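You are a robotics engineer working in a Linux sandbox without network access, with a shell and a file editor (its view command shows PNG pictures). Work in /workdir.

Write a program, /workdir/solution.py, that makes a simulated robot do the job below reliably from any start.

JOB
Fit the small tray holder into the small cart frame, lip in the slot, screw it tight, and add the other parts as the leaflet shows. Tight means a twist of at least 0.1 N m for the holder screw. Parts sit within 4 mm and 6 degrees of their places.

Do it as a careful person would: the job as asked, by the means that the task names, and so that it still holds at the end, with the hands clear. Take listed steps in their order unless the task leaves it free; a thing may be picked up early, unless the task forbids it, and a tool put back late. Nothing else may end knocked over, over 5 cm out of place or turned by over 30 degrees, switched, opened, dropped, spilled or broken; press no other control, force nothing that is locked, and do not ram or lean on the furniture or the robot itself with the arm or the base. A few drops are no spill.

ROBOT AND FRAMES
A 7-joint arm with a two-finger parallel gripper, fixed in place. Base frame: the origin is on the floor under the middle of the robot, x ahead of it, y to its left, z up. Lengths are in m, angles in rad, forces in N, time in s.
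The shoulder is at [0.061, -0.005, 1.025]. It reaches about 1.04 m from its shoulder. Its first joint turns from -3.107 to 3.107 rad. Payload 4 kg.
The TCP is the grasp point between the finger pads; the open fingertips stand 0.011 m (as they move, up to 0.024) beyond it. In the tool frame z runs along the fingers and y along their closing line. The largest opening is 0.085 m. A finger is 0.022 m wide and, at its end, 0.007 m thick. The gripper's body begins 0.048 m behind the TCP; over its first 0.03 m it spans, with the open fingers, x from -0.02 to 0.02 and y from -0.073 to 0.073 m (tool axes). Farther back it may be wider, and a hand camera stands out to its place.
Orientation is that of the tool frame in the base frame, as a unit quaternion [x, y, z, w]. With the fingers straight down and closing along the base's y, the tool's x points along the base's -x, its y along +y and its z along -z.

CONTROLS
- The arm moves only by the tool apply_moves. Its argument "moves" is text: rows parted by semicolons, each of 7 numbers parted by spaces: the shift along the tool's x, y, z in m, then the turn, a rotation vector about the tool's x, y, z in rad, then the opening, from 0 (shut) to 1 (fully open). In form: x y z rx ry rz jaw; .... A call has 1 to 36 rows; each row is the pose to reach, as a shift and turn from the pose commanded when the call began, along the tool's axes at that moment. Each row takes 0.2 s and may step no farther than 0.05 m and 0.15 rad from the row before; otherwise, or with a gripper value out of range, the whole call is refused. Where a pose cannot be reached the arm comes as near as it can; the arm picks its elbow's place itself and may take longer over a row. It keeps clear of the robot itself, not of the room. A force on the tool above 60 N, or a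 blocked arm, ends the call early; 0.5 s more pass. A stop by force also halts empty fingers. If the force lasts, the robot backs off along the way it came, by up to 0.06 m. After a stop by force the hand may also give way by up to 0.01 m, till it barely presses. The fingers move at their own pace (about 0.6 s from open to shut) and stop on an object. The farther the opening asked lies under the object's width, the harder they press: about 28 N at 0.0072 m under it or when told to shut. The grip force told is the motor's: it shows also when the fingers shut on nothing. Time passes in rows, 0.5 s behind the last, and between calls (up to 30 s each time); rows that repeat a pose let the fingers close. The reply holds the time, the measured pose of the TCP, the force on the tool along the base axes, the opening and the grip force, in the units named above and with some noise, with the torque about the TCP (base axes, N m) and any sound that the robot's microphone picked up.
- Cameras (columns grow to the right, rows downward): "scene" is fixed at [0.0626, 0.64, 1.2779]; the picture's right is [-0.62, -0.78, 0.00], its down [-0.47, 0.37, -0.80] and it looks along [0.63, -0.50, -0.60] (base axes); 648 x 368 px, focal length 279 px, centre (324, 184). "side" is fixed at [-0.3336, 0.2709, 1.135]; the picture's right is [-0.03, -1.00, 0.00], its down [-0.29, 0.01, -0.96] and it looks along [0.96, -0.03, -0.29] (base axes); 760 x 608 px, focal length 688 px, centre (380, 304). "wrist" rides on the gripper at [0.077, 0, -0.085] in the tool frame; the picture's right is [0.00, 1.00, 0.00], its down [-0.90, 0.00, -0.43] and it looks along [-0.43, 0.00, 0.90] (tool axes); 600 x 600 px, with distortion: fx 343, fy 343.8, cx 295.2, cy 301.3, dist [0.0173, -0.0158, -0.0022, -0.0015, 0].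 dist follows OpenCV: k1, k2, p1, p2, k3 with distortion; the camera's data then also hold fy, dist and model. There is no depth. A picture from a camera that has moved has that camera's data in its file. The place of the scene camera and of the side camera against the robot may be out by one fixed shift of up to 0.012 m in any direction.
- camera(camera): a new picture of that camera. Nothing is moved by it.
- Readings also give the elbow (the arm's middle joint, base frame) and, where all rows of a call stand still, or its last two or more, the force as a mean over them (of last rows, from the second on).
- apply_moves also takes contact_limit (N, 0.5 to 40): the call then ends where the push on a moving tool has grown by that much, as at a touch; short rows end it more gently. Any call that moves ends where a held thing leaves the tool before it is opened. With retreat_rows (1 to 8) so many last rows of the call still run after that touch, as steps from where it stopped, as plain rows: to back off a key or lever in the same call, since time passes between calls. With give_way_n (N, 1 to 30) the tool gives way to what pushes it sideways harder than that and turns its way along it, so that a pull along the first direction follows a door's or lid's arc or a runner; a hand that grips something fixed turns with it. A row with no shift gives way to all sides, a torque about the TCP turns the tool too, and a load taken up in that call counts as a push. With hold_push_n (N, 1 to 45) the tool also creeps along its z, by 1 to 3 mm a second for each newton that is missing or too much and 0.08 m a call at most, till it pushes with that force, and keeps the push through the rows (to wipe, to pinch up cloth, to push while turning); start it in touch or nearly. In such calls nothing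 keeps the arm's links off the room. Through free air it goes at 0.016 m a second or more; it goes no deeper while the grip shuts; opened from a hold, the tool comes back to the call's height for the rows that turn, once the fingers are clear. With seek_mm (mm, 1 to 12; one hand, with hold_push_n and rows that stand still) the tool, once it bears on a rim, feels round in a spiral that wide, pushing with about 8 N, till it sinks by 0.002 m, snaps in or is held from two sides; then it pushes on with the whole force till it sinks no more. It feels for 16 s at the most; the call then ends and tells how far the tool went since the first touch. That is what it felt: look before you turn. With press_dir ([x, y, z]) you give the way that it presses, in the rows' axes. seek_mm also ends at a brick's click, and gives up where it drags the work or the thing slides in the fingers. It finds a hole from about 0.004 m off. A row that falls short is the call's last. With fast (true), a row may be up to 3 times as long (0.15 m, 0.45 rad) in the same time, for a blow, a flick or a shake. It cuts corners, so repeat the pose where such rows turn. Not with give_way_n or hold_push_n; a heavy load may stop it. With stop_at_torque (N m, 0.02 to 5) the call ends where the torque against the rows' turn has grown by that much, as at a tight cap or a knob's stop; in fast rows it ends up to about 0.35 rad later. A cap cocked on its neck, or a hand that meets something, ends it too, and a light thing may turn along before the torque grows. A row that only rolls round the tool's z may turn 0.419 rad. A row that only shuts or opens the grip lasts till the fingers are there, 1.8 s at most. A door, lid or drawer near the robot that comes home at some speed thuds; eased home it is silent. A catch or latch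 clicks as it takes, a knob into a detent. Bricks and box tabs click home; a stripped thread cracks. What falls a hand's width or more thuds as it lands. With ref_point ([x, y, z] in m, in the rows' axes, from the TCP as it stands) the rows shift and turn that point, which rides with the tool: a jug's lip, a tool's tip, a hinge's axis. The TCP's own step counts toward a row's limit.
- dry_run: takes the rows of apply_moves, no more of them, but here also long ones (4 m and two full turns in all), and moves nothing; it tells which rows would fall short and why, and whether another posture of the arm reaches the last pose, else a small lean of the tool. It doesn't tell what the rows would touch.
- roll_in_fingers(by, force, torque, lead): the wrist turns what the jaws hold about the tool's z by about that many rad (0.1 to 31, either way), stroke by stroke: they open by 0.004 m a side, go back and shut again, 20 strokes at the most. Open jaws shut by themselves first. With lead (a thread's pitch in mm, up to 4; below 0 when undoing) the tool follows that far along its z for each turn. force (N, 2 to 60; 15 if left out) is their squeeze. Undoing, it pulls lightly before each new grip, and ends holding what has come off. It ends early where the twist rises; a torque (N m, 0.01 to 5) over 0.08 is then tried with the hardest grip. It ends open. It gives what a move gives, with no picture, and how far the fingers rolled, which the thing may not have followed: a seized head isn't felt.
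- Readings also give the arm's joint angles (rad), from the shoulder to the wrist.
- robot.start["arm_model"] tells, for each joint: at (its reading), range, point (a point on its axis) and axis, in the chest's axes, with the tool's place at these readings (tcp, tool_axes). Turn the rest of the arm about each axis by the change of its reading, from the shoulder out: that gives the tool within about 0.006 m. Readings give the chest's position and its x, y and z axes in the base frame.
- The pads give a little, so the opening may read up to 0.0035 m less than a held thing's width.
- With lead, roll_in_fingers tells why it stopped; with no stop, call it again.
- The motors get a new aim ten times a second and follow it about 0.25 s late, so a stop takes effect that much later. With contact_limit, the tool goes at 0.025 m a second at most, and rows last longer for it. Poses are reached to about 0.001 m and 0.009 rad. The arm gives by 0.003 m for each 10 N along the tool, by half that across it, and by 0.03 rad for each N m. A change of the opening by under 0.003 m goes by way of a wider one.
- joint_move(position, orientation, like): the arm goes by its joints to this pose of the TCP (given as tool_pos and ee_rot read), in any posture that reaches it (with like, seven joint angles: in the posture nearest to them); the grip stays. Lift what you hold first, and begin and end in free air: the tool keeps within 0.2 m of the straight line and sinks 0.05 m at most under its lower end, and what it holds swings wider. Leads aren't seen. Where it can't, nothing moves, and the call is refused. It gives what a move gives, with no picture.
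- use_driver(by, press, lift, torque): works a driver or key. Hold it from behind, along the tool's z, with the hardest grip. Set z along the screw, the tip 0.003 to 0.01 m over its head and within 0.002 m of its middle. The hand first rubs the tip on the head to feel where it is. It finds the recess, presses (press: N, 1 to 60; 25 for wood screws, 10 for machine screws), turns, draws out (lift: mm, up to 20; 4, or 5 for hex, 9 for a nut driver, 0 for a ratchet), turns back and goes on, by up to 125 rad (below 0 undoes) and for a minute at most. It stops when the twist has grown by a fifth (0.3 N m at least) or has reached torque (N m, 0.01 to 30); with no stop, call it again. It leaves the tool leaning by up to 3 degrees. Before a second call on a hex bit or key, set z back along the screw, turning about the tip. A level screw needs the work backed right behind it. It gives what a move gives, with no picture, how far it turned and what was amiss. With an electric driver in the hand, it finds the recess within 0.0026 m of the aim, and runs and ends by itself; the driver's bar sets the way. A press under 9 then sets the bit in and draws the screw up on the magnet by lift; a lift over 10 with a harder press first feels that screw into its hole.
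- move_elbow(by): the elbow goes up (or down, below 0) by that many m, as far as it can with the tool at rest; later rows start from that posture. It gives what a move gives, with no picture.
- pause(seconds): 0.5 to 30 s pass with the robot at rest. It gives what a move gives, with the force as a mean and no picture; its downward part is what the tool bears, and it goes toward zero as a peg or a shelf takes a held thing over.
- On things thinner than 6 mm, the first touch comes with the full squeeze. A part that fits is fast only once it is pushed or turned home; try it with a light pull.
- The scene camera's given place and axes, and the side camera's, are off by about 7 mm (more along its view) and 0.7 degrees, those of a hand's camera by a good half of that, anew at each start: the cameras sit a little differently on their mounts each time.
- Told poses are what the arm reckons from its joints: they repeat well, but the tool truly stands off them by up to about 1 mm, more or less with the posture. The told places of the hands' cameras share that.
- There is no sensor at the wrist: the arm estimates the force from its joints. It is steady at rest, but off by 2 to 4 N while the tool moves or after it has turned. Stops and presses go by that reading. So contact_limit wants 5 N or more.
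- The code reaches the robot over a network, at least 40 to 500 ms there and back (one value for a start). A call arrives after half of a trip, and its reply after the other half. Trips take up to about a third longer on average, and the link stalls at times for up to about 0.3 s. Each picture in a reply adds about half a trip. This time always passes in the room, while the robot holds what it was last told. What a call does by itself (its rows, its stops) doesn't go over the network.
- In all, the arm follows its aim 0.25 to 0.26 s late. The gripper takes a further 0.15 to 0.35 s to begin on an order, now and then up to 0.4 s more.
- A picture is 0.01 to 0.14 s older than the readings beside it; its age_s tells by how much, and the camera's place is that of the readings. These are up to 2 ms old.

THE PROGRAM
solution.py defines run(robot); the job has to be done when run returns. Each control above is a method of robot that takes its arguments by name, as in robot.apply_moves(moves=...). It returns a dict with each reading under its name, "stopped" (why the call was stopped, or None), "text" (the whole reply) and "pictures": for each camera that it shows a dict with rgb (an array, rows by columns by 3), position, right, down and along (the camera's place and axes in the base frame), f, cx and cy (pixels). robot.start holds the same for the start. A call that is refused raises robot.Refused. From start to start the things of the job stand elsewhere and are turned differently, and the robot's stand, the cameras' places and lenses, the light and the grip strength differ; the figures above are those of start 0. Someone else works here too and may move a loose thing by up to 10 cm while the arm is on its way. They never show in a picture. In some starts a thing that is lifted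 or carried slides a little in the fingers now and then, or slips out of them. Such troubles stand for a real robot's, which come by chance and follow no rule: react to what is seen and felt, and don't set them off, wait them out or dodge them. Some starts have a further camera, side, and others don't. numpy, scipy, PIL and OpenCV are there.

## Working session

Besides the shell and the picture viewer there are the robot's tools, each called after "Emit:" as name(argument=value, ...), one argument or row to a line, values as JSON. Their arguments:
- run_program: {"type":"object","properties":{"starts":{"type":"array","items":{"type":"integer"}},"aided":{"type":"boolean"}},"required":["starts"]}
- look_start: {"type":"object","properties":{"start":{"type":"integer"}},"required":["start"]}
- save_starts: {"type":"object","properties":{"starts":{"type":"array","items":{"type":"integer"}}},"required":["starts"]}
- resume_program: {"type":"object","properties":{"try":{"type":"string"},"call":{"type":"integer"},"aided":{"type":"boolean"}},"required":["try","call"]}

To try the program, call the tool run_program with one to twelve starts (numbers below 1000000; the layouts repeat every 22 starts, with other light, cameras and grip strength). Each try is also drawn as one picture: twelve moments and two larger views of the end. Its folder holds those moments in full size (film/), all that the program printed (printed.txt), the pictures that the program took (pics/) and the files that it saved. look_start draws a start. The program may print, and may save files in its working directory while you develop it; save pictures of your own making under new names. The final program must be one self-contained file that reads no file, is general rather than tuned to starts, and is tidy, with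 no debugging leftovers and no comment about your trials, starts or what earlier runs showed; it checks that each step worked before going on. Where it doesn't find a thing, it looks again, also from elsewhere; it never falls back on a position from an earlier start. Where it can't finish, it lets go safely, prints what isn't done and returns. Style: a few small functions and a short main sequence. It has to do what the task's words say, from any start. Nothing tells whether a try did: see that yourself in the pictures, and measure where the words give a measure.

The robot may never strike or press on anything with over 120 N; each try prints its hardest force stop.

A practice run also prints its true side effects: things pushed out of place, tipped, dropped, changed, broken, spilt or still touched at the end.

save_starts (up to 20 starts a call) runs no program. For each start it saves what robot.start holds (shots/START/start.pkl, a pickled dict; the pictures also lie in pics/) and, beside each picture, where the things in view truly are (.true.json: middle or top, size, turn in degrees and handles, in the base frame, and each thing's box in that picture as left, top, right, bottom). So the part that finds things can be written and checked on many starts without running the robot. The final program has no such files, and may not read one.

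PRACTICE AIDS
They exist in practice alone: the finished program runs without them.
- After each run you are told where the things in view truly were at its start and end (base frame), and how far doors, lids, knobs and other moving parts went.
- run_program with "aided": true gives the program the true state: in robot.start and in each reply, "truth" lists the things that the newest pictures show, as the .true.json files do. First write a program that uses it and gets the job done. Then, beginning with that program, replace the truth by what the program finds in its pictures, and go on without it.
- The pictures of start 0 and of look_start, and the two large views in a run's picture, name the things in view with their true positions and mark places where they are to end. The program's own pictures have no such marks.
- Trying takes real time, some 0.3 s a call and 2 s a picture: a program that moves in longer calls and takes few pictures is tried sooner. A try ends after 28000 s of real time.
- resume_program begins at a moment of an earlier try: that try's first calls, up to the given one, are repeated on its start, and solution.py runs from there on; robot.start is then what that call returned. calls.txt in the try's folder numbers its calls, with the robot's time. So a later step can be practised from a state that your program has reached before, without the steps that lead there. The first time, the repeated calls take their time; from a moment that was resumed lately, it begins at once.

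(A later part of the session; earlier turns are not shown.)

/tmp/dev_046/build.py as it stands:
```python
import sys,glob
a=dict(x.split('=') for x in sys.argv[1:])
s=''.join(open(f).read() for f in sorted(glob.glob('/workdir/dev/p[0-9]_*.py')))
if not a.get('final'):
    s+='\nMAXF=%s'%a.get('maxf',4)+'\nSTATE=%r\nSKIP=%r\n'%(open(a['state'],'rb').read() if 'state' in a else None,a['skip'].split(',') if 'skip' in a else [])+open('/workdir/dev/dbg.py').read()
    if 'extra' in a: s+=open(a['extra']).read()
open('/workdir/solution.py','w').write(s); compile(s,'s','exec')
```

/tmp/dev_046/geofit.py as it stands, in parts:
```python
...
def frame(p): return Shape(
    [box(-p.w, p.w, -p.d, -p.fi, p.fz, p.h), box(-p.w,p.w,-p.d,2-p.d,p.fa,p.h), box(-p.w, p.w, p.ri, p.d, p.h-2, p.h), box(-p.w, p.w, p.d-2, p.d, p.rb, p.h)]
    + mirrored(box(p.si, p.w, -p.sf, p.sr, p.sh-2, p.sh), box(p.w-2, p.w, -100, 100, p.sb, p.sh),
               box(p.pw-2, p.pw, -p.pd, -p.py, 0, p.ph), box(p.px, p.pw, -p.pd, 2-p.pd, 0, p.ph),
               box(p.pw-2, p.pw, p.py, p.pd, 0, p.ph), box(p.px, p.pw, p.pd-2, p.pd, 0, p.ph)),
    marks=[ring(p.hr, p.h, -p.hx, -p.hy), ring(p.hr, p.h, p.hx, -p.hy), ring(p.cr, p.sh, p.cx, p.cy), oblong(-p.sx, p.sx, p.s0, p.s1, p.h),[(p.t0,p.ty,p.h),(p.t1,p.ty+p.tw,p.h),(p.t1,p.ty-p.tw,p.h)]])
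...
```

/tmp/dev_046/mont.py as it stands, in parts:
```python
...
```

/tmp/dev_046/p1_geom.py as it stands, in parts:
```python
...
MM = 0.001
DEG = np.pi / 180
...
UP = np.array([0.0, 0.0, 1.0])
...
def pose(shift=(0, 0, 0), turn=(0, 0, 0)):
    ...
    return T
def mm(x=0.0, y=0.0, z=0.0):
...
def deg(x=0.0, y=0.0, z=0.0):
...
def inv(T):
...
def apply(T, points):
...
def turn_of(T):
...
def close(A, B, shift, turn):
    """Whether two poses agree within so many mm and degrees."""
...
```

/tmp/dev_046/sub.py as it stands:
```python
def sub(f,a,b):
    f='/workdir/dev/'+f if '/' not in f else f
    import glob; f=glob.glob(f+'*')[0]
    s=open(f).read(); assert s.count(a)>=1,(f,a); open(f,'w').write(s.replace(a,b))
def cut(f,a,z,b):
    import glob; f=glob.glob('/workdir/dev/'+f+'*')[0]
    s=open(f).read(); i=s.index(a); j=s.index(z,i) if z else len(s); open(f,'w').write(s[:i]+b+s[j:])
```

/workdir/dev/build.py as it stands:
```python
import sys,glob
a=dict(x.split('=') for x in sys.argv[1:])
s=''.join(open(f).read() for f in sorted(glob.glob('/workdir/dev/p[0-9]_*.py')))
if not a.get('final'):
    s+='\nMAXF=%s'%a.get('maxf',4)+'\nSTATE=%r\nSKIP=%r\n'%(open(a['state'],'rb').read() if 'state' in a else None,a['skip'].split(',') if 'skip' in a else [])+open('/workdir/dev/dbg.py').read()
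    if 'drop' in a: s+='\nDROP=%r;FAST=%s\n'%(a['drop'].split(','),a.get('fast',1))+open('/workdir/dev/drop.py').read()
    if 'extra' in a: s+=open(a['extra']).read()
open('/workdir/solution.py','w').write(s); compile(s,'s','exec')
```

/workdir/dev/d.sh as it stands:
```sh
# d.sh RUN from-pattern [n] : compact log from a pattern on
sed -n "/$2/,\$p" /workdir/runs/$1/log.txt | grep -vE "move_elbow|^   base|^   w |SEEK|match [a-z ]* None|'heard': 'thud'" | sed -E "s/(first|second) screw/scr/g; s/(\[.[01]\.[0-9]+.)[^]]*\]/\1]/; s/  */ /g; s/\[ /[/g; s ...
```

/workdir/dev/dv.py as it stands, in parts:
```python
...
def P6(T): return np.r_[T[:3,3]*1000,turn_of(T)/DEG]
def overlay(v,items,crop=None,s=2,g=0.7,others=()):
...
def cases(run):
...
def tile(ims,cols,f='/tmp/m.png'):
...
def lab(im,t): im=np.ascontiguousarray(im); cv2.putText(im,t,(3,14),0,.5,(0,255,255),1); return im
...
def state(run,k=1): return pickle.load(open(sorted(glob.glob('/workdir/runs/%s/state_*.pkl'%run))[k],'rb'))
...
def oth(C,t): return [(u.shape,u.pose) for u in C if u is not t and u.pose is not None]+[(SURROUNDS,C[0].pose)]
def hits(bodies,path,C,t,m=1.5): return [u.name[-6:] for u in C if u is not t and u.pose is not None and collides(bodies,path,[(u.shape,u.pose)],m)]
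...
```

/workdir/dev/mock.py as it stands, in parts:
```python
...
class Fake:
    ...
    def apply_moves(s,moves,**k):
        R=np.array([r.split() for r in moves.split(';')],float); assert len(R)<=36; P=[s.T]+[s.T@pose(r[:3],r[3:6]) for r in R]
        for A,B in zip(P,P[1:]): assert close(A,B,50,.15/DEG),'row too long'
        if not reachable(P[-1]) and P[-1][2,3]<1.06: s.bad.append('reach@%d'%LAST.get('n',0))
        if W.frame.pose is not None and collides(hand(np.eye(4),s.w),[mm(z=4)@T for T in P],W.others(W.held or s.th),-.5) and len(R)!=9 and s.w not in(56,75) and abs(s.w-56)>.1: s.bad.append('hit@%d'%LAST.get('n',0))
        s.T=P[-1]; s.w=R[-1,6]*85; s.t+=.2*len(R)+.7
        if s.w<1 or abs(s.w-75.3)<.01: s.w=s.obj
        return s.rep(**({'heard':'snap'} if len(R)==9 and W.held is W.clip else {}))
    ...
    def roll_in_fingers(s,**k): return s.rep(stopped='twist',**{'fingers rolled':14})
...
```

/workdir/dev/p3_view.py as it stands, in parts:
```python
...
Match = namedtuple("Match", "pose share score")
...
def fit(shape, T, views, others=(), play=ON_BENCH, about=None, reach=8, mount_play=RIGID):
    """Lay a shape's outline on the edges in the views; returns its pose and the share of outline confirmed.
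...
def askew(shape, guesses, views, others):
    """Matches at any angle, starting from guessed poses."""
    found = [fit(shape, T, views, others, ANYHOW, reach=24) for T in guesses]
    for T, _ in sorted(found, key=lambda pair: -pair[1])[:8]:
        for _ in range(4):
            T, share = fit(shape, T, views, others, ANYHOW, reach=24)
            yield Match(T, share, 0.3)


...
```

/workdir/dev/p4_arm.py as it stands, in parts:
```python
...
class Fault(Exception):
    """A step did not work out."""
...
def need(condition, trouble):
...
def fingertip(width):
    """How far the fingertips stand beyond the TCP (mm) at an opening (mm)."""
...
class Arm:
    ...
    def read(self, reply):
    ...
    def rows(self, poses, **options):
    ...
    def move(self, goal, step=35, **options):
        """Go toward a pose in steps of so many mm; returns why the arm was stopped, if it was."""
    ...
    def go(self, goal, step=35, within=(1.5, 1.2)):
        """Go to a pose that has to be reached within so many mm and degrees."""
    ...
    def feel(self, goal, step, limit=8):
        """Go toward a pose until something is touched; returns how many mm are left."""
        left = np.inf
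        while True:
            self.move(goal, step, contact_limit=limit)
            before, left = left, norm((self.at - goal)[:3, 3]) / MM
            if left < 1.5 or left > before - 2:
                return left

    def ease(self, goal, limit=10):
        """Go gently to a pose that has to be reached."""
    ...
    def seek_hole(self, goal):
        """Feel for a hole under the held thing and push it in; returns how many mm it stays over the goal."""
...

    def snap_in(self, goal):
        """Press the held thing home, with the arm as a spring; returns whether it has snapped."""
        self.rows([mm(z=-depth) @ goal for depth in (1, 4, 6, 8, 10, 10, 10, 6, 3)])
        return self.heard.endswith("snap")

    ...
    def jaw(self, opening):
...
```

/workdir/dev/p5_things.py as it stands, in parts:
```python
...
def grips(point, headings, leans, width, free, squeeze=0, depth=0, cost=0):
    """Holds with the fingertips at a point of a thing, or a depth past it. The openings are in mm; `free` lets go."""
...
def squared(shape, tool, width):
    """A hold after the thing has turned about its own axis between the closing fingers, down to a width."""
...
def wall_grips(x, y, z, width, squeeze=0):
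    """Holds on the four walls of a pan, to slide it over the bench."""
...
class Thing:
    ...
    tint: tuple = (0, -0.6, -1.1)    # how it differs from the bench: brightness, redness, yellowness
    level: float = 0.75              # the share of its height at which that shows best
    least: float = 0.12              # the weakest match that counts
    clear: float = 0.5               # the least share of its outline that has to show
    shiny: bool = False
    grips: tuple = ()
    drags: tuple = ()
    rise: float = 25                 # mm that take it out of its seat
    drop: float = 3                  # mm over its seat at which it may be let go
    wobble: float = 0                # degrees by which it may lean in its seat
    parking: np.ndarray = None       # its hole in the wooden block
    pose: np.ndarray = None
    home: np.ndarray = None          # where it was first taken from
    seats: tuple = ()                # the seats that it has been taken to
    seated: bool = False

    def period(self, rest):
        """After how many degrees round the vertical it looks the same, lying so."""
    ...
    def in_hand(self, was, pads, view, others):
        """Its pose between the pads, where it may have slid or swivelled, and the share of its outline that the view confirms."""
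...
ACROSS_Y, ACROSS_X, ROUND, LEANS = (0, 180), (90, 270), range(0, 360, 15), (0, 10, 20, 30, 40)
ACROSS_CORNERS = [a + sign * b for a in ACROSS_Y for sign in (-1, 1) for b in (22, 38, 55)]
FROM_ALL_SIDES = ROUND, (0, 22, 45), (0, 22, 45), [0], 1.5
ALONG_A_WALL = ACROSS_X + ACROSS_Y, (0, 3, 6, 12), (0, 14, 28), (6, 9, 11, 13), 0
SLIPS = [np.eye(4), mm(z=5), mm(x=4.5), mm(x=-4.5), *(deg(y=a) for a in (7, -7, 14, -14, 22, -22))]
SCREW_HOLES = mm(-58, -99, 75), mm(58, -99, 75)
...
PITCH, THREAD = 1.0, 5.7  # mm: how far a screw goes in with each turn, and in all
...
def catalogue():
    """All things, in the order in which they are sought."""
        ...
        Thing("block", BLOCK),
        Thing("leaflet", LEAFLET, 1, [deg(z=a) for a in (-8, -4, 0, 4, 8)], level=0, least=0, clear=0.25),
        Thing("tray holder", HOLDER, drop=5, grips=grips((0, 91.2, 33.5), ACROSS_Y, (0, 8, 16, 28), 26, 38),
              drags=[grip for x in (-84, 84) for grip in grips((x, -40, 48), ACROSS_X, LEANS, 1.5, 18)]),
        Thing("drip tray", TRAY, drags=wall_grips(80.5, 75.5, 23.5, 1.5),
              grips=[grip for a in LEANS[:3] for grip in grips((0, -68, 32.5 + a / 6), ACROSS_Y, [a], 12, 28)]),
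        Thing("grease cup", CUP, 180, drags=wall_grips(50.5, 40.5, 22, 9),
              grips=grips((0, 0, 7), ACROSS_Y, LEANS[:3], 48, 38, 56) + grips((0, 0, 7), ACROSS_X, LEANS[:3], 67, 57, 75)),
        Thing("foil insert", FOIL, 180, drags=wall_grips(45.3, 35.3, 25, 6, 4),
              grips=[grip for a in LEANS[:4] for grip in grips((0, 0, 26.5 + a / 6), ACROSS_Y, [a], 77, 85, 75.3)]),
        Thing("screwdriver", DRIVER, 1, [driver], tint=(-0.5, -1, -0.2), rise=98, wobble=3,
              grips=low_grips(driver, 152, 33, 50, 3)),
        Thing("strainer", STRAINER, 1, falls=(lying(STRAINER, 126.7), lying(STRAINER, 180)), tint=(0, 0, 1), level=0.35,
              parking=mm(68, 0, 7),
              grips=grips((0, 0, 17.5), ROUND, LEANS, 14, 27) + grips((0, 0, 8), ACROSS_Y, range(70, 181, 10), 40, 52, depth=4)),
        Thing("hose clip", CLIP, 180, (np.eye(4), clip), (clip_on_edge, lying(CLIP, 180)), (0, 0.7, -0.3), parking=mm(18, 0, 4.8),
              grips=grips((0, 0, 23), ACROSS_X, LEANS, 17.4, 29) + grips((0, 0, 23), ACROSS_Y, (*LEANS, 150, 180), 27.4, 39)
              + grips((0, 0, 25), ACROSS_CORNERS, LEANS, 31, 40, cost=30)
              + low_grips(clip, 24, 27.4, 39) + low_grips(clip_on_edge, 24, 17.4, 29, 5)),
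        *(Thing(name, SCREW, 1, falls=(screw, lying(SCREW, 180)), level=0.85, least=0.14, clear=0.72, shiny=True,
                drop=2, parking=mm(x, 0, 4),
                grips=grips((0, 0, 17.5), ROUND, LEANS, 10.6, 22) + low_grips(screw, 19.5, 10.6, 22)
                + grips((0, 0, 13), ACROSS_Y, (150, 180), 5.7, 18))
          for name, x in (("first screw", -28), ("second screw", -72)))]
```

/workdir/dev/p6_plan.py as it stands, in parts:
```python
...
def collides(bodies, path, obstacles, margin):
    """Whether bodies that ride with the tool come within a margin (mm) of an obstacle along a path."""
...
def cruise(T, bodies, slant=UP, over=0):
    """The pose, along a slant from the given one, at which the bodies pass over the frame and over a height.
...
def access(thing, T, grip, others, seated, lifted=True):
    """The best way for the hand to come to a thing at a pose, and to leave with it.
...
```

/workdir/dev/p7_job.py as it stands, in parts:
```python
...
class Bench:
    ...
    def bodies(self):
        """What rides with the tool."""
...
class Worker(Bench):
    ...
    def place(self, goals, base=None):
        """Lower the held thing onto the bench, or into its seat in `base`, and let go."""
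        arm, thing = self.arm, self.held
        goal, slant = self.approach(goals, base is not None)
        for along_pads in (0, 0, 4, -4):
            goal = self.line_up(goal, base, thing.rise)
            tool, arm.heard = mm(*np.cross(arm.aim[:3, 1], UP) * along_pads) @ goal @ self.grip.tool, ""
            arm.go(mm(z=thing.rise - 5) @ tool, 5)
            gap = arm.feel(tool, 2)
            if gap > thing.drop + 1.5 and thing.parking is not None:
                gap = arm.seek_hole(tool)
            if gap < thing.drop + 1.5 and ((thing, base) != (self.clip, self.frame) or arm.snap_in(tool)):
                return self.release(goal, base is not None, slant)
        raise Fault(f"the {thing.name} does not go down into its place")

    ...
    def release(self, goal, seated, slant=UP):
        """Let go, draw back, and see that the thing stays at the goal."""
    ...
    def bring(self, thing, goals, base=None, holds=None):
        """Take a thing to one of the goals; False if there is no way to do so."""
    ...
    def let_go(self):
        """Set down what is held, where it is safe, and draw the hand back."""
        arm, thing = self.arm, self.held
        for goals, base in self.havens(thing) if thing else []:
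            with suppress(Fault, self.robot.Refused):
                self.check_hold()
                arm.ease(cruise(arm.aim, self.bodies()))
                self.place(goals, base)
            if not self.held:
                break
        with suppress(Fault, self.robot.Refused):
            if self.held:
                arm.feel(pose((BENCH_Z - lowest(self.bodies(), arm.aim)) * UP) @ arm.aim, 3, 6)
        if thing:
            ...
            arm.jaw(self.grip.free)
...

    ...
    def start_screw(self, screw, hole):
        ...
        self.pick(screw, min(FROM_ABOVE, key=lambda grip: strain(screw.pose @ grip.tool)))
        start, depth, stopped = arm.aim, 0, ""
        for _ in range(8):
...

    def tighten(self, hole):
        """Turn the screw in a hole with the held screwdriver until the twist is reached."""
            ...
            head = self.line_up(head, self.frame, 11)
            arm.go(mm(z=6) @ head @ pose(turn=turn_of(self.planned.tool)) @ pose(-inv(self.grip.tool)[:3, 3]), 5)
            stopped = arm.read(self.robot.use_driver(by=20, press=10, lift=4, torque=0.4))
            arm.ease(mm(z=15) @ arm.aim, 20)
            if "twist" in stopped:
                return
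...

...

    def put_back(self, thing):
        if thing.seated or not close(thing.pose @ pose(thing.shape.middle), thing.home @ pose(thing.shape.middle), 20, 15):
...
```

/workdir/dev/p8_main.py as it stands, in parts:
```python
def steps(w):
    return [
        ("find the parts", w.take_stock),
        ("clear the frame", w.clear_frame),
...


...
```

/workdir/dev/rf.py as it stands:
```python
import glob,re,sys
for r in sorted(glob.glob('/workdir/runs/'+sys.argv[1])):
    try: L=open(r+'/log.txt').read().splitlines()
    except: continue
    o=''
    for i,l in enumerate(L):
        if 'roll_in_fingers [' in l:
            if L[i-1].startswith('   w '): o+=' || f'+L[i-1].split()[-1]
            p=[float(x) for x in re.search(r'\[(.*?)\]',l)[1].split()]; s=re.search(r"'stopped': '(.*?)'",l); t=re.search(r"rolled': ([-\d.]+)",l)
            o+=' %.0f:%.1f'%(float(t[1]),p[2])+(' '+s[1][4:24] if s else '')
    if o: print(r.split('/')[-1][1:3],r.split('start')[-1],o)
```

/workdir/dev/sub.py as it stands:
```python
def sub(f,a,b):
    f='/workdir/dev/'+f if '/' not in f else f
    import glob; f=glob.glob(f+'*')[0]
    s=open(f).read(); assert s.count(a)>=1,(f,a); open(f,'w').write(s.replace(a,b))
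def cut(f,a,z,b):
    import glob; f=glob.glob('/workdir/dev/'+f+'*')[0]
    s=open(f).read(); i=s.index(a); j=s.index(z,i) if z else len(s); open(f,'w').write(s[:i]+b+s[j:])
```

```bash
cd /workdir; sed -i 's/s\/(first|second) screw\/scr\/g;/s\/(first|second) screw\/scr\/g; s\/(\\[.[01]\\.[0-9]+.)[^]]*\\]\/\\1]\/;/' dev/d.sh; sh dev/d.sh 050_start67 '@24[0-2] hold' 17 150; echo; sh dev/d.sh 050_start66 'tighten the' 40 150
```

```text
 @242 hold screwdriver w31 [0.86] [-0 -0 -0 0 0 -0] TRUE d[0 3 0] t87
 @244 hold screwdriver w31 [0.84] [1 0 0 0 -0 -0] TRUE d[0 3 0] t87
 @246 use_driver [-66 -89 271] [0.6, -2.9, -2] 0.0318 {turned: 9.861}
 @248 hold screwdriver w31 [0.85] [0 -0 -0 -0 0 -0] TRUE d[2 -3 -0] t85
 @250 hold screwdriver w31 [0.91] [0 0 0 0 -0 0] TRUE d[0 3 -0] t88
 @252 use_driver [-59 -99 267] [-1.8,] 0.0318 {stopped: the twist has grown, turned: 0.314}
 @257 hold screwdriver w31 [0.82] [-0 -0 -0 -0 0 0] TRUE d[-0 3 0] t87
 @257 over [105 -0 0] y-60 t0 [47 -0 0]
 @259 hold screwdriver w31 [0.88] [0 -0 -0 -0 0 -0] TRUE d[-1 2 -0] t87
 release at [106 -1 0] y-60 t0.2
 @265 confirm screwdriver 0.75 [106 0 -0] y-59 t1 TRUE d[-1 2 -0] t89
== put the screwdriver back @266 t=1016 cpu=45
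 @266 FAULT the screwdriver cannot be put back 
 match screwdriver [101 5 0] y-61 t0 0.59/0.40 alt [99 -238 4] y-174 t86 0.19/0.34 TRUE d[1] t89
 match screwdriver [106 -0 0] y-60 t2 0.78/0.30 alt [99 -238 4] y-174 t86 0.19/0.34 TRUE d[-1] t89
 @272 FAULT the screwdriver cannot be put back 
 match screwdriver [101 5 0] y-63 t0 0.62/0.40 alt [100 -238 4] y-174 t86 0.19/0.34 TRUE d[1] t89

== tighten the screws @201 t=834 cpu=50
 @201 pick screwdriver [-504 99 4] y-53 t86 [7 0 -0] w 33
 @205 confirm screwdriver 0.94 [-503 99 4] y-54 t86 TRUE d[-1] t0
 @209 apply_moves [-413 -21 120] [-0.3,] 0 {stopped: the held thing left the tool; the command}
 @213 FAULT the screwdriver left the fingers 
 @213 hold screwdriver w0 [0.11] [0 -0 -0 -0 0 0] TRUE d[6 -13 -117] t22
 match screwdriver [-500 83 4] y-51 t86 0.96/0.47 alt [-365 -72 4] y127 t86 0.23/0.47 TRUE d[0 0 4] t22
 match screwdriver [-500 83 4] y-51 t86 0.96/0.47 alt [-365 -72 4] y127 t86 0.23/0.47 TRUE d[0 0 4] t22
 @222 pick screwdriver [-500 83 4] y-51 t86 [9 0 -0] w 33
 @225 confirm screwdriver 0.93 [-499 83 4] y-51 t86 TRUE d[-0] t22
 @232 hold screwdriver w33 [0.94] [0 -0 -0 -0 -0 -0] TRUE d[0 0 4] t19
 @232 over [-531 40 4] y-21 t86 [41 -1 1]
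 @234 hold screwdriver w33 [0.97] [-0 0 -0 -0 0 -0] TRUE d[0 0 4] t18
 release at [-531 39 5] y-20 t86.5
 @240 confirm screwdriver 0.92 [-531 39 4] y-20 t86 TRUE d[-0] t22
 match screwdriver [-531 38 4] y-20 t86 0.97/0.45 alt [-340 -39 4] y161 t86 0.24/0.45 TRUE d[-0] t22
 match screwdriver [-531 38 4] y-20 t86 0.97/0.45 alt [-340 -39 4] y161 t86 0.24/0.45 TRUE d[-0] t22
 @247 pick screwdriver [-531 38 4] y-20 t86 [43 0 52] w 33
 @251 confirm screwdriver 0.86 [-529 38 4] y-20 t86 TRUE d[-2 0 4] t22
 @261 hold screwdriver w32 [0.91] [0 0 -1 0 -0 -1] TRUE d[2 -0 0] t87
 @261 over [106 0 0] y180 t0 [-66 0 -34]
 @263 hold screwdriver w32 [0.96] [0 -0 0 -0 0 -0] TRUE d[2 -0 0] t87
 release at [105 0 -0] y-180 t0.1
 @269 confirm screwdriver 0.90 [107 -0 -0] y180 t1 TRUE d[2 -0 -0] t87
 @270 pick screwdriver [107 -0 -0] y180 t1 [-68 1 0] w 33
 @273 confirm screwdriver 0.84 [107 1 0] y179 t2 TRUE d[3 -0 -0] t87
 @277 apply_moves [104 -6 246] [0.7, -0.2, -0] 0 {stopped: the held thing left the tool; the command}
 @281 FAULT the screwdriver left the fingers 
 @281 hold screwdriver w0 [0.24] [0 -0 0 0 -0 -0] TRUE d[54 93 -123] t95
 match screwdriver [164 21 21] y-87 t32 0.71/0.30 alt [102 1 0] y180 t0 0.75/0.40 TRUE d[-16 13 -6] t95
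 @285 pick screwdriver [164 21 21] y-120 t32 [-10 -5 5] w 33
 @288 confirm screwdriver 0.16 [164 21 21] y-120 t32 TRUE d[-16 13 -6] t95
 @288 FAULT the screwdriver is not where it was 
 match screwdriver [94 6 -0] y171 t9 0.88/0.30 alt [112 104 47] y-91 t85 0.53/0.30 TRUE d[3 -1 1] t95
 @297 pick screwdriver [94 6 -0] y-129 t9 [-16 9 -1] w 33
 @300 confirm screwdriver 0.71 [96 8 -0] y-121 t9 TRUE d[3 -1 1] t95
 @307 hold screwdriver w31 [0.72] [-0 1 0 0 0 6] TRUE d[3 -1 0] t86
 @309 hold screwdriver w31 [0.73] [0 -0 -0 0 -0 3] TRUE d[3 -1 0] t86
 @311 use_driver [57 -103 266] [0.8, -1.0, -0] 0.0315 {stopped: the twist has grown, turned: 0.332}
 @315 hold screwdriver w31 [0.70] [2 -1 -0 -0 -0 6] TRUE d[4 0 1] t87
```

```bash
cd /workdir; sh dev/d.sh 050_start66 '@315 hold' 12 150; echo; sh dev/d.sh 050_start58 'put in the second' 24 190; python dev/rf.py '050*' | cut -c1-200 | head -14
```

```text
 @315 hold screwdriver w31 [0.70] [2 -1 -0 -0 -0 6] TRUE d[4 0 1] t87
 @317 hold screwdriver w31 [0.81] [-2 0 -0 0 0 4] TRUE d[3 0 2] t87
 @319 use_driver [-60 -100 266] [-0.4,] 0.0315 {stopped: the twist has grown, turned: 0.332}
 @323 hold screwdriver w31 [0.82] [2 -0 1 -0 -1 2] TRUE d[3 -2 0] t87
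 @325 hold screwdriver w31 [0.84] [-0 -0 -0 -0 0 1] TRUE d[3 -2 1] t87
 @325 over [106 0 0] y-120 t0 [-32 0 1]
 @327 hold screwdriver w31 [0.91] [0 -0 0 0 -0 -0] TRUE d[2 -2 1] t87
 release at [107 0 -0] y-120 t0.1
 @333 confirm screwdriver 0.65 [107 4 0] y-124 t3 TRUE d[1] t89
== put the screwdriver back @334 t=1193 cpu=74
 @334 FAULT the screwdriver cannot be put back 
 match screwdriver [104 2 -0] y-36 t2 0.84/0.30 alt [-20 -242 4] y3 t86 0.21/0.26 TRUE d[3 -3 0] t89

== put in the scr @115 t=408 cpu=33
 @115 pick scr [-104 176 0] y-1 t0 [-14 -0 -0] w 10.6
 @118 confirm scr 0.88 [-104 176 0] y-0 t0 TRUE d[-0 0 0] t0
 @125 hold scr w10 [0.99] [0 -0 -1 0 -0 0] TRUE d[0 2 1] t2
 @125 over [58 -99 75] y0 t0 [0 1 -0]
 @127 hold scr w10 [0.94] [-0 -0 -0 0 -0 -0] TRUE d[0 2 2] t1
 release at [57 -99 74] y0 t0.2
 @132 confirm scr 0.91 [57 -98 75] y1 t0 TRUE d[0 1 0] t0
 @133 pick scr [57 -98 75] y1 t0 [1 -0 0] w 10.6
 @136 confirm scr 0.88 [57 -98 75] y1 t0 TRUE d[0 1 0] t0
 @140 roll_in_fingers [57 -98 112] [-1.7,] 0.0164 {fingers rolled: 13.998, strokes: 6}
 @141 roll_in_fingers [58 -98 110] [-2.3, 1.0, 1] 0.0172 {stopped: the twist at the wrist rose to the torque asked for, fingers rolled: 3.037, strokes: 4}
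 release at [57 -98 69] y-99 t0.8
 @144 confirm scr 0.83 [56 -98 69] y0 t0 TRUE d[1 1 2] t0
== tighten the screws @145 t=538 cpu=35
 @145 pick screwdriver [-354 4 4] y-90 t86 [-52 -0 60] w 33
 @150 confirm screwdriver 0.95 [-353 3 4] y-91 t86 TRUE d[-1] t0
 @159 hold screwdriver w32 [0.71] [-1 -0 -1 -0 0 0] TRUE d[-0 4 0] t83
 @159 over [106 0 0] y-90 t0 [5 -0 -27]
 @161 hold screwdriver w32 [0.79] [-2 -0 -0 -0 1 -0] TRUE d[-1 3 -0] t88
 @163 apply_moves [105 11 249] [1.3, 0.5, 0] 0.0321 {stopped: force
 @164 apply_moves [105 11 249] [-0.6,] 0.0321 {stopped: force
 @166 hold screwdriver w32 [0.71] [-0 -0 -0 0 0 -0] TRUE d[-0 3 -0] t89
 @168 apply_moves [106 11 249] [-0.5,] 0.0321 {stopped: force
50 53  || f34.4 14:116.2 14:113.3 10:112.1 twist at the wrist r || f34.9 14:115.8 14:113.9 10:112.2 twist at the wrist r
50 57  || f42.4 14:115.2 14:113.0 10:111.3 twist at the wrist r || f42.9 14:115.3 14:113.7 10:111.9 twist at the wrist r
50 58  || f33.9 14:113.7 13:111.6 10:111.1 twist at the wrist r || f33.8 14:112.4 3:110.9 twist at the wrist r
50 59  || f19.9 14:114.3 14:112.1 9:111.0 twist at the wrist r || f19.4 14:114.0 14:112.4 10:110.9 twist at the wrist r
50 61  || f44.0 14:115.8 13:113.9 10:112.6 twist at the wrist r || f44.4 14:115.0 14:113.3 9:112.3 twist at the wrist r
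50 62  || f35.1 14:115.7 14:113.7 10:112.1 twist at the wrist r || f34.8 14:115.4 14:113.3 9:111.7 twist at the wrist r
50 63  || f39.5 14:116.0 12:114.3 9:112.3 2:111.5 twist at the wrist r || f40.0 14:116.1 6:117.4 grip shut on nothing 14:112.3 4:111.7 twist at the wrist r
50 64  || f35.8 14:114.0 14:112.9 10:111.7 twist at the wrist r || f35.8 14:115.5 14:113.1 10:111.4 twist at the wrist r
50 65  || f26.9 14:115.0 14:113.0 9:111.8 twist at the wrist r || f27.0 14:116.2 7:115.1 0:111.4 grip shut on nothing 10:111.6 twist at the wrist r
50 66  || f24.3 14:115.4 14:113.7 9:112.1 twist at the wrist r || f24.7 14:116.2 9:116.9 grip shut on nothing 14:111.9 1:111.7 twist at the wrist r
50 67  || f30.6 14:114.8 14:113.1 10:111.9 twist at the wrist r || f30.8 14:115.9 14:113.3 10:112.0 twist at the wrist r
50 68  || f38.8 14:115.1 14:113.1 10:112.9 twist at the wrist r || f38.8 14:115.8 14:114.0 9:111.8 twist at the wrist r
```

```bash
cd /workdir; sh dev/d.sh 050_start67 'tighten the' 6 150; cat > /tmp/t.py <<'E'
exec(open('/workdir/dev/dv.py').read())
for r in ('050_start67','050_start66'):
    st=state(r,-1); C=catalogue()
    for t,d in zip(C,st['things']): t.__dict__.update(d)
    d=C[7]; O=oth(C,d); F=C[0].pose; print(r,st['step'],P6(inv(F)@d.pose),P6(inv(F)@d.home))
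    for a in range(0,360,30):
        P=d.pose; d.pose=P@deg(z=a)
        print(a,[(k,round(access(d,d.pose,g,O,True).cost)) for k,g in enumerate(d.grips) if access(d,d.pose,g,O,True).cost<1e9]); d.pose=P
    print([(k,round(access(d,d.home,g,O,False).cost)) for k,g in enumerate(d.grips) if access(d,d.home,g,O,False).cost<1e9], hits([(d.shape,np.eye(4))],[d.home,mm(z=98)@d.home],C,d,1))
E
python /tmp/t.py
```

```text
== tighten the screws @167 t=704 cpu=38
 @167 pick screwdriver [-494 22 4] y-65 t86 [-18 0 -0] w 33
 @171 confirm screwdriver 0.88 [-493 22 4] y-65 t86 TRUE d[-0] t0
 @178 hold screwdriver w33 [0.88] [-2 2 -1 1 -0 0] TRUE d[-0 -0 3] t2
 @178 over [-442 32 4] y-95 t86 [-49 1 0]
 @180 hold screwdriver w33 [0.88] [1 -1 1 -0 -0 0] TRUE d[-0 -0 3] t3
050_start67 put the screwdriver back [106.35   0.71  -0.    -0.43  -1.97 -59.31] [-493.42   21.84    4.7    48.64   76.52  -51.52]
0 []
30 [(2, 87), (3, 77), (4, 67), (5, 59), (20, 59), (21, 49), (22, 39), (23, 31)]
60 [(2, 84), (3, 74), (4, 64), (5, 56), (20, 61), (21, 51), (22, 41), (23, 33)]
90 [(2, 81), (3, 71), (4, 61), (5, 53), (20, 64), (21, 54), (22, 44), (23, 36)]
120 [(4, 59), (5, 51), (22, 47), (23, 39)]
150 [(4, 59), (5, 51), (22, 45), (23, 37)]
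180 [(2, 79), (3, 69), (4, 59), (5, 51), (20, 61), (21, 51), (22, 41), (23, 33)]
210 [(2, 81), (3, 71), (4, 61), (5, 53), (20, 58), (21, 48), (22, 38), (23, 30)]
240 [(3, 74), (4, 64), (5, 56), (21, 46), (22, 36), (23, 28)]
270 []
300 []
330 []
[(0, 37), (1, 52), (6, 37), (7, 52), (12, 0), (13, 15), (18, 0), (19, 15)] []
050_start66 put the screwdriver back [ 107.2     4.17    0.13    0.89    3.78 -123.9 ] [-503.26   99.5     4.7    40.22   79.81  -42.61]
0 []
30 []
60 []
90 [(2, 82), (3, 72), (4, 62), (5, 54), (20, 55), (21, 45), (22, 35), (23, 27)]
120 [(2, 81), (3, 71), (4, 61), (5, 53), (20, 59), (21, 49), (22, 39), (23, 31)]
150 [(2, 81), (3, 71), (4, 61), (5, 53), (20, 64), (21, 54), (22, 44), (23, 36)]
180 [(4, 62), (5, 54), (22, 50), (23, 42)]
210 [(4, 63), (5, 55), (22, 50), (23, 42)]
240 [(2, 84), (3, 74), (4, 64), (5, 56), (20, 66), (21, 56), (22, 46), (23, 38)]
270 [(2, 85), (3, 75), (4, 65), (5, 57), (20, 62), (21, 52), (22, 42), (23, 34)]
300 [(3, 76), (4, 66), (5, 58), (21, 48), (22, 38), (23, 30)]
330 []
[(12, 0), (13, 15), (18, 0), (19, 15)] []
```

```bash
cd /workdir; sh dev/d.sh 050_start61 '@202 FAULT' 60 150 | grep -v "apply_moves.*force" | head -28; echo; sh dev/d.sh 050_start65 '@235 hold' 8 150;  python dev/ud.py '050*' | cut -c1-220
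```

```text
 @202 FAULT the screwdriver does not go down into its place 
 @203 hold screwdriver w33 [0.88] [-2 0 -0 0 1 1] TRUE d[1 2 0] t88
 @209 hold screwdriver w33 [0.83] [-0 -1 1 -0 0 -0] TRUE d[-0 0 4] t5
 @209 over [-435 116 4] y-96 t86 [-49 5 57]
 @211 hold screwdriver w33 [0.84] [-0 0 -0 0 0 -0] TRUE d[-0 0 4] t5
 release at [-435 116 7] y-96 t87.3
 @217 confirm screwdriver 0.95 [-435 114 4] y-97 t86 TRUE d[-1 1 4] t0
 match screwdriver [-435 115 4] y-97 t86 0.91/0.47 alt [-466 -87 4] y85 t86 0.21/0.47 TRUE d[-1] t0
 match screwdriver [-435 115 4] y-97 t86 0.91/0.47 alt [-466 -87 4] y85 t86 0.21/0.47 TRUE d[-1] t0
 @227 pick screwdriver [-435 115 4] y-97 t86 [-47 0 60] w 33
 @232 confirm screwdriver 0.97 [-435 114 4] y-97 t86 TRUE d[-1 1 4] t0
 @236 apply_moves [-455 -47 69] [0.2, 0.3, 0] 0 {stopped: the held thing left the tool; the command}
 @242 FAULT the screwdriver left the fingers 
 @242 hold screwdriver w0 [0.27] [-0 -0 -0 -0 -0 0] 
 match screwdriver [132 138 38] y-128 t33 0.78/0.30 alt [125 175 -1] y-90 t32 1.00/0.30 
 @246 FAULT the hand cannot get at the screwdriver 
 match screwdriver [125 281 29] y-175 t30 0.54/0.30 alt [137 267 21] y-160 t23 0.53/0.30 
 @252 FAULT the hand cannot get at the screwdriver 
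 match screwdriver [125 285 18] y-91 t21 0.54/0.30 alt [24 389 -52] y-50 t67 0.71/0.30 
 @261 FAULT the hand cannot get at the screwdriver 
 match screwdriver [-437 113 4] y-96 t86 0.64/0.24 alt [-447 -85 4] y81 t86 0.40/0.24 TRUE d[-5 1 4] t0
 match screwdriver [-437 113 4] y-96 t86 0.64/0.24 alt [-447 -85 4] y81 t86 0.40/0.24 TRUE d[-5 1 4] t0
 @311 pick screwdriver [-437 113 4] y-96 t86 [-46 0 60] w 33
 @317 confirm screwdriver 0.93 [-441 112 4] y-96 t86 TRUE d[-0 2 4] t0
 @326 hold screwdriver w33 [0.87] [-1 0 -1 0 0 0] TRUE d[2 3 -0] t85
 @326 over [106 -0 0] y-150 t0 [-36 0 -27]
 @328 hold screwdriver w33 [0.89] [-1 -0 -0 -0 0 1] TRUE d[2 2 -0] t87
 @333 hold screwdriver w33 [0.82] [-0 0 -0 -0 0 1] TRUE d[2 2 -0] t88

 @235 hold screwdriver w32 [0.94] [5 -3 -1 -1 -1 -1] TRUE d[1 2 -0] t89
 @237 hold screwdriver w32 [0.91] [0 -0 1 0 -0 -1] TRUE d[1 2 -0] t87
 @240 use_driver [-61 -101 266] [0.5, 0.7, -0] 0.032 {stopped: the bit has left its recess, turned: 0.873}
 @242 hold screwdriver w32 [0.72] [3 -0 -1 -0 -1 -1] TRUE d[3 -0 -0] t84
 @242 FAULT the screwdriver sits askew in the fingers 
 @243 hold screwdriver w32 [0.74] [0 0 -0 0 -0 -0] TRUE d[3 -0 0] t84
 @247 hold screwdriver w32 [0.87] [-0 -1 0 -0 0 -0] TRUE d[2 -2 -0] t87
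 @247 over [108 1 0] y152 t1 [-82 1 3]
050_start53 f34.7 | (0,1) wist has grown 0.3 | (-1,0) wist has grown 0.3
050_start57 f42.7 | (0,-1) wist has grown 0.4 | (-2,-2) wist has grown 0.3
050_start58 f33.4 | (0,0) ound no recess 0.0 | (-2,-3) ound no recess 0.0
050_start59 f19.8 | (-4,-5) wist has grown 2.0 | (-1,0) wist has grown 0.3
050_start61 f44.2 | (-1,-1) wist has grown 0.3 | (-1,0) wist has grown 0.3
050_start62 f34.6 | (-2,-2) wist has grown 0.6 | (-1,0) wist has grown 1.9
050_start63 f39.9 | (0,-2) wist has grown 0.3 | (-2,-1) wist has grown 0.3
050_start64 f35.7 | (-2,-1) wist has grown 0.3 | (-1,0) wist has grown 0.3
050_start65 f26.8 | (-1,0) wist has grown 6.9 | (-3,-2) eft its recess 0.9 | (0,0) wist has grown 0.3
050_start66 f24.8 | (-1,-4) wist has grown 0.3 | (-2,-1) wist has grown 0.3
050_start67 f30.5 | (0,-1) wist has grown 0.3 | (-8,9) None 9.9 | (-1,0) wist has grown 0.3
050_start68 f38.5 | (-3,-3) wist has grown 0.3 | (-2,0) wist has grown 0.3
```

```bash
cd /workdir; cat > /tmp/e.py <<'E'
exec(open('/workdir/dev/sub.py').read())
sub('p5_things','''FOIL, 180, drags=wall_grips(45.3, 35.3, 25, 6, 4),''','''FOIL, 180, hover=3, drags=wall_grips(45.6, 35.6, 25, 6, 9),''')
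sub('p5_things','''(0, 0, 26.5 + a / 6)''','''(0, 0, 27 + a / 6)''')
sub('p5_things','''    drop: float = 3                  # mm over its seat at which it may be let go
''','''    hover: float = 0                 # mm over its place at which it is let go
    drop: float = 3                  # mm by which it may stop short of that
''')
sub('p7_job','''            tool, arm.heard = mm(*np.cross(arm.aim[:3, 1], UP) * along_pads) @ goal @ self.grip.tool, ""''','''            tool, arm.heard = mm(*np.cross(arm.aim[:3, 1], UP) * along_pads + thing.hover * UP) @ goal @ self.grip.tool, ""''')
sub('p7_job','''            if gap > thing.drop + 1.5 and thing.parking is not None:
                gap = arm.seek_hole(tool)
''','''            if gap > thing.drop + 1.5 and not thing.drags:
                gap = arm.peck(tool) if thing is self.driver else arm.seek_hole(tool)
''')
sub('p4_arm','''    def snap_in(''','''    def peck(self, goal):
        """Probe round the spot where the held thing has met a rim, until it goes in; returns how many mm it stays over the goal."""
        clear = mm(z=2) @ self.aim
        for k in range(1, 13):
            shift = mm(*0.8 * np.sqrt(k) * deg(z=137.5 * k)[:2, 0])
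            self.rows([pose((clear - self.aim)[2, 3] * UP) @ self.aim] * 2 + [shift @ clear])
            if (gap := self.feel(shift @ goal, 2)) < 10:
                break
        return gap

    def snap_in(''')
sub('p4_arm','''            self.move(goal, step, contact_limit=limit)
''','''            need("left the tool" not in self.move(goal, step, contact_limit=limit), "the held thing fell")
''')
cut('p7_job','''        start, depth, stopped = arm.aim, 0, ""''','''    def tighten(''','''        start, depth, down = arm.aim, 0, False
        for _ in range(10):
            reply = self.robot.roll_in_fingers(by=10, force=15, torque=0.04, lead=PITCH)
            stopped, rolled = arm.read(reply), reply["fingers rolled"]
            depth = min(depth + PITCH * rolled / (2 * np.pi), THREAD)
            if down := "twist" in stopped and (depth > THREAD - 0.5 or rolled < 1):
                break
            arm.jaw(self.grip.free)
            arm.feel(mm(z=-depth) @ start, 2)
        self.release(self.frame.pose @ hole @ mm(z=-THREAD), True)
        need(down, f"the {screw.name} does not run down")

''')
sub('p7_job','''            arm.go(mm(z=6) @ head @ pose(turn=turn_of(self.planned.tool)) @ pose(-inv(self.grip.tool)[:3, 3]), 5)
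''','''            ready = mm(z=7) @ head @ pose(turn=turn_of(self.planned.tool)) @ pose(-inv(self.grip.tool)[:3, 3])
            arm.go(ready, 5)
''')
sub('p7_job','''            arm.ease(mm(z=15) @ arm.aim, 20)
''','''            arm.ease(mm(z=(ready - arm.aim)[2, 3] / MM + 2) @ arm.aim, 20)
''')
sub('p7_job','''                arm.ease(cruise(arm.aim, self.bodies()))
                self.place''','''                arm.feel(cruise(arm.aim, self.bodies()), 5, 10)
                self.place''')
cut('p7_job','    def put_back(','\n\ndef steps' if 0 else None,'''    def put_back(self, driver):
        """Lay the screwdriver where it was found. While it stands, it may be taken by any of its four sides."""
        middle = pose(driver.shape.middle)
        for _ in range(4):
            if close(driver.pose @ middle, driver.home @ middle, 20, 15) or self.bring(driver, [driver.home]):
                return
            driver.pose = driver.pose @ deg(z=90 * driver.seated)
        raise Fault("the screwdriver cannot be put back")


''')
sub('p3_view','''    """Matches at any angle, starting from guessed poses."""''','''    """Matches that lean on something at any angle, starting from guessed poses."""''')
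sub('p3_view','''            yield Match(T, share, 0.3)
''','''            touches, pierces = (collides([(shape, T)], [np.eye(4)] * 2, others, margin) for margin in (5, -4))
            if share > 0.7 and touches and not pierces:
                yield Match(T, share, 0.3)
''')
sub('mock.py',"if s.w<1 or abs(s.w-75.3)<.01","if s.w<1 or abs(s.w-75.3)<.01")
E
python /tmp/e.py; tail -22 dev/p7_job.py | head -30; head -3 dev/p8_main.py;  sh dev/d.sh 050_start62 '== push in the hose' 22 150
```

```text
        """Stand the screwdriver in the clip's hole, so that it can be taken from behind, and tighten the screws."""
        if self.loose:
            if not driver.seated:
                self.put(driver, self.frame, DRIVER_STAND, [grip for grip in driver.grips if not grip.cost])
            stand = max(turns(self.frame.pose @ DRIVER_STAND, 1), key=lambda T: T[:3, 0] @ driver.pose[:3, 0])
            self.pick(driver, min(FROM_BEHIND, key=lambda grip: strain(driver.pose @ grip.tool)))
            self.lift()
            while self.loose:
                self.tighten(self.loose[-1])
                self.loose.pop()
            self.place([stand], self.frame)

    def put_back(self, driver):
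        """Lay the screwdriver where it was found. While it stands, it may be taken by any of its four sides."""
        middle = pose(driver.shape.middle)
        for _ in range(4):
            if close(driver.pose @ middle, driver.home @ middle, 20, 15) or self.bring(driver, [driver.home]):
                return
            driver.pose = driver.pose @ deg(z=90 * driver.seated)
        raise Fault("the screwdriver cannot be put back")


def steps(w):
    return [
        ("find the parts", w.take_stock),
== push in the hose clip @416 t=1227 cpu=56
 @416 pick hose clip [-141 -81 -0] y125 t0 [-89 0 10] w 31
 @419 confirm hose clip 0.80 [-141 -80 -0] y123 t0 TRUE d[-0 -0 -0] t0
 @426 hold hose clip w19 [0.51] [12 16 10 40 -15 -33] TRUE d[-1 -4 -3] t8
 @429 hold hose clip w19 [0.66] [-0 1 -0 2 -0 -0] TRUE d[-2 1 -4] t50
 @429 over [-257 100 4] y150 t0 [-42 -3 55]
 @431 hold hose clip w19 [0.67] [-0 0 -1 2 0 -1] TRUE d[-2 1 -2] t52
 @433 apply_moves [-265 86 57] [-1.0,] 0.0196 {stopped: force
 @434 apply_moves [-265 86 56] [-0.8,] 0.0196 {stopped: force
 @435 apply_moves [-264 84 53] [-1.2,] 0.0178 {the tool went since the first touch: [-0.0027, -0.0018, -0.003]}
 @439 hold hose clip w17 [0.65] [1 -1 -1 -8 -2 1] TRUE d[1 3 0] t60
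 @441 apply_moves [-264 89 57] [-0.1,] 0.0178 {stopped: force
 @442 apply_moves [-264 89 56] [-0.4,] 0.0178 {stopped: force
 @443 apply_moves [-254 87 56] [5.0, -1.3, 7] 0.0178 {the tool went since the first touch: [-0.0029,]}
 @447 hold hose clip w17 [0.88] [0 -0 -1 -0 -0 0] TRUE d[1 1 2] t51
 @449 apply_moves [-266 86 56] [-1.3,] 0.0178 {stopped: force
 @450 apply_moves [-266 86 56] [-0.5,] 0.0178 {stopped: force
 @451 apply_moves [-256 84 56] [3.7, 2.8, 8] 0.0178 {the tool went since the first touch: [-0.0021,]}
 @455 hold hose clip w17 [0.88] [-0 0 -0 0 -0 0] TRUE d[2 2 2] t51
 @457 apply_moves [-262 93 56] [-1.3,] 0.0178 {stopped: force
 @458 apply_moves [-262 93 56] [-0.4,] 0.0178 {stopped: force
 @459 apply_moves [-262 91 54] [2.0, -4.5, 5] 0.0178 {the tool went since the first touch: [-0.0016,]}
```

```bash
cd /workdir; cat > /tmp/t.py <<'E'
exec(open('/workdir/dev/dv.py').read())
ims=[]
for r in ('050_start62','049_start48'):
  k=0
  for c in cases(r):
    if c.kind=='hold' and 'clip' in c.name and k<1:
        k+=1
        v=c.view(); t=[t for t in c.truth if 'clip' in t['name']][0]
        T0=c.at@inv(squared(c.shape,c.tool,c.width)); pads=c.at@mm(z=fingertip(c.width)-5)
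        T,s=c.thing.in_hand(T0,pads,v,c.others)
        for slip in SLIPS:
            U,p=fit(c.shape,pads@slip@inv(pads)@T0,[v],c.others,(.8,.5,3,1,6,3),pads,8 if slip is SLIPS[0] else 16); print(P6(slip),P6(inv(pads)@U@inv(T0)@pads),round(p,2))
        print(r,c.n,c.width,s,t['yaw'],t['tilt'],np.arctan2(T0[1,0],T0[0,0])/DEG, (t['centre']-apply(T0,c.shape.middle))*1000@c.at[:3,:3])
        ims+=[lab(overlay(v,[(c.shape,U)],(330,380),3),'%s %d'%(r,c.n)) for U in (T0,T)]
tile(ims,4)
E
python /tmp/t.py | sed 's/  */ /g'
```

```text
[0. 0. 0. 0. 0. 0.] [ 0.58 0.44 1.59 -0.92 -9.39 1.73] 0.51
[0. 0. 5. 0. 0. 0.] [ -0.28 0.28 5.13 -0.82 -11.81 1.76] 0.48
[4.5 0. 0. 0. 0. 0. ] [ 4.15 0.38 0. 0.16 -1.22 3.3 ] 0.45
[-4.5 0. 0. 0. 0. 0. ] [ -3.15 0.12 0.61 1.02 -11.2 3.25] 0.54
[0. 0. 0. 0. 7. 0.] [ 0.43 0.3 4.17 -0.73 -10.21 2.13] 0.5
[ 0. 0. 0. 0. -7. 0.] [ 0.61 0.28 3.85 -0.24 -13.53 2.32] 0.48
[ 0. 0. 0. 0. 14. 0.] [ 0.81 0.31 3.9 -1. 4.79 2.98] 0.46
[ 0. 0. 0. 0. -14. 0.] [ -1.81 0.07 -1.56 0.94 -17.57 3.48] 0.59
[ 0. 0. 0. 0. 22. 0.] [ 0.75 -0.26 -4.21 -3.24 39.91 -0.21] 0.56
[ 0. 0. 0. 0. -22. 0.] [ -0.7 0.1 -2.89 0.82 -42.7 3.36] 0.68
050_start62 426 19.599999999999998 0.6829268292682927 -82.0 8 117.72289703832934 [-12.14 -2.78 -3.67]
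[0. 0. 0. 0. 0. 0.] [ 3.03 0.57 2.44 -0.78 -1.47 2.07] 0.92
[0. 0. 5. 0. 0. 0.] [ 3.01 0.58 2.53 -0.75 -1.81 2.05] 0.92
[4.5 0. 0. 0. 0. 0. ] [ 4.15 0.64 1.28 -0.62 -3.58 1.96] 0.91
[-4.5 0. 0. 0. 0. 0. ] [ 1.76 0.46 3.91 -0.97 0.14 2.21] 0.92
[0. 0. 0. 0. 7. 0.] [ 1.16 0.4 3.47 -1.24 6.43 2.29] 0.95
[ 0. 0. 0. 0. -7. 0.] [ 3.11 0.58 2.39 -0.73 -1.92 2.06] 0.92
[ 0. 0. 0. 0. 14. 0.] [ 1.13 0.4 3.51 -1.3 6.56 2.27] 0.95
[ 0. 0. 0. 0. -14. 0.] [ 3.33 0.59 2.21 -0.66 -2.66 2.05] 0.92
[ 0. 0. 0. 0. 22. 0.] [ 3.63 0.6 6.07 -0.99 14.08 2.02] 0.88
[ 0. 0. 0. 0. -22. 0.] [ 3.57 0.65 2.7 -0.03 -15.41 1.77] 0.87
049_start48 49 18.4 0.9166666666666666 -89.0 2 93.12740388540753 [ 4.97 1.36 -0.22]
```

View /tmp/m.png

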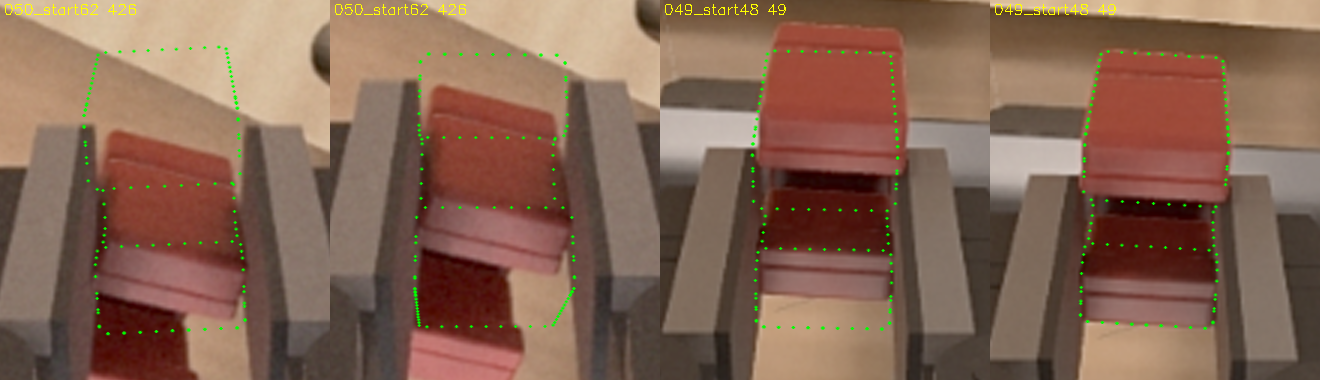

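```bash
cd /workdir; cat > /tmp/e.py <<'E'
exec(open('/workdir/dev/sub.py').read())
sub('p5_things','''              + grips((0, 0, 25), ACROSS_CORNERS, LEANS, 31, 40, cost=30)
''','''              + [grip for a, cost in ACROSS_CORNERS for grip in grips((0, 0, 24), (a, -a, 180 + a, 180 - a), LEANS, 31, 40, cost=cost)]
''')
sub('p5_things','''ACROSS_CORNERS = [a + sign * b for a in ACROSS_Y for sign in (-1, 1) for b in (22, 38, 55)]''','''ACROSS_CORNERS = (20, 25), (40, 100), (55, 45), (70, 20)  # angle and cost: near its diagonal, the clip slides along the pads''')
sub('p5_things','''mm(x=4.5), mm(x=-4.5), *(deg''','''*(mm(x) for x in (4.5, -4.5, 10, -10)), *(deg''')
E
python /tmp/e.py; python /tmp/t.py | sed 's/  */ /g' | grep -E "^\[ ?-?10|start"; python dev/build.py maxf=1; export OMP_NUM_THREADS=1; (python dev/mock.py 18 3 4 19 > /tmp/o1 &  python dev/mock.py 1 2 20 > /tmp/o2; wait); cat /tmp/o1 /tmp/o2 | cut -c1-200; grep -h "pick hose" /tmp/mock/log{18,3,4,20}
```

```text
[10. 0. 0. 0. 0. 0.] [ 9.75 0.09 2.23 -1.3 -2.25 0.8 ] 0.37
[-10. 0. 0. 0. 0. 0.] [-9.81 0.26 0.91 -2.95 0.71 3.93] 0.65
050_start62 426 19.599999999999998 0.6504065040650406 -82.0 8 117.72289703832934 [-12.14 -2.78 -3.67]
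[10. 0. 0. 0. 0. 0.] [ 6.79 0.77 3.15 -0.56 5.34 2.04] 0.86
[-10. 0. 0. 0. 0. 0.] [-10.31 0.13 -5.88 0.31 -8.57 2.71] 0.77
049_start48 49 18.4 0.9166666666666666 -89.0 2 93.12740388540753 [ 4.97 1.36 -0.22]
18 18s ok   
3 14s ok   
4 12s ok   
19 12s ok   
1 14s ok   
2 18s ok   
20 15s ok   
  @311 pick hose clip [-140.2  -77.2    0. ] y-56 t0.0 roll/lean [-76.   0.  20.] w 31
  @331 pick hose clip [-257.   100.     4.8] y0 t0.0 roll/lean [78. -0. -0.] w 27.4
  @18 pick hose clip [-39.7 -48.3   0. ] y-149 t0.0 roll/lean [-31.   0. -20.] w 31
  @327 pick hose clip [-257.   100.     4.8] y-120 t0.0 roll/lean [-45.  -0.   0.] w 27.4
  @347 pick hose clip [ 18.9 -56.    0. ] y-32 t0.0 roll/lean [ 11.   0. -10.] w 31
  @313 pick hose clip [-257.   100.     4.8] y60 t0.0 roll/lean [-35.   0.   0.] w 27.4
  @323 pick hose clip [-117.1 -213.3    0. ] y6 t0.0 roll/lean [-76.   0.   0.] w 27.4
```

```bash
cd /workdir; python dev/build.py maxf=14 && python dev/mock.py 13 | head -3 | cut -c1-200
```

```text
13 10s ok   
```

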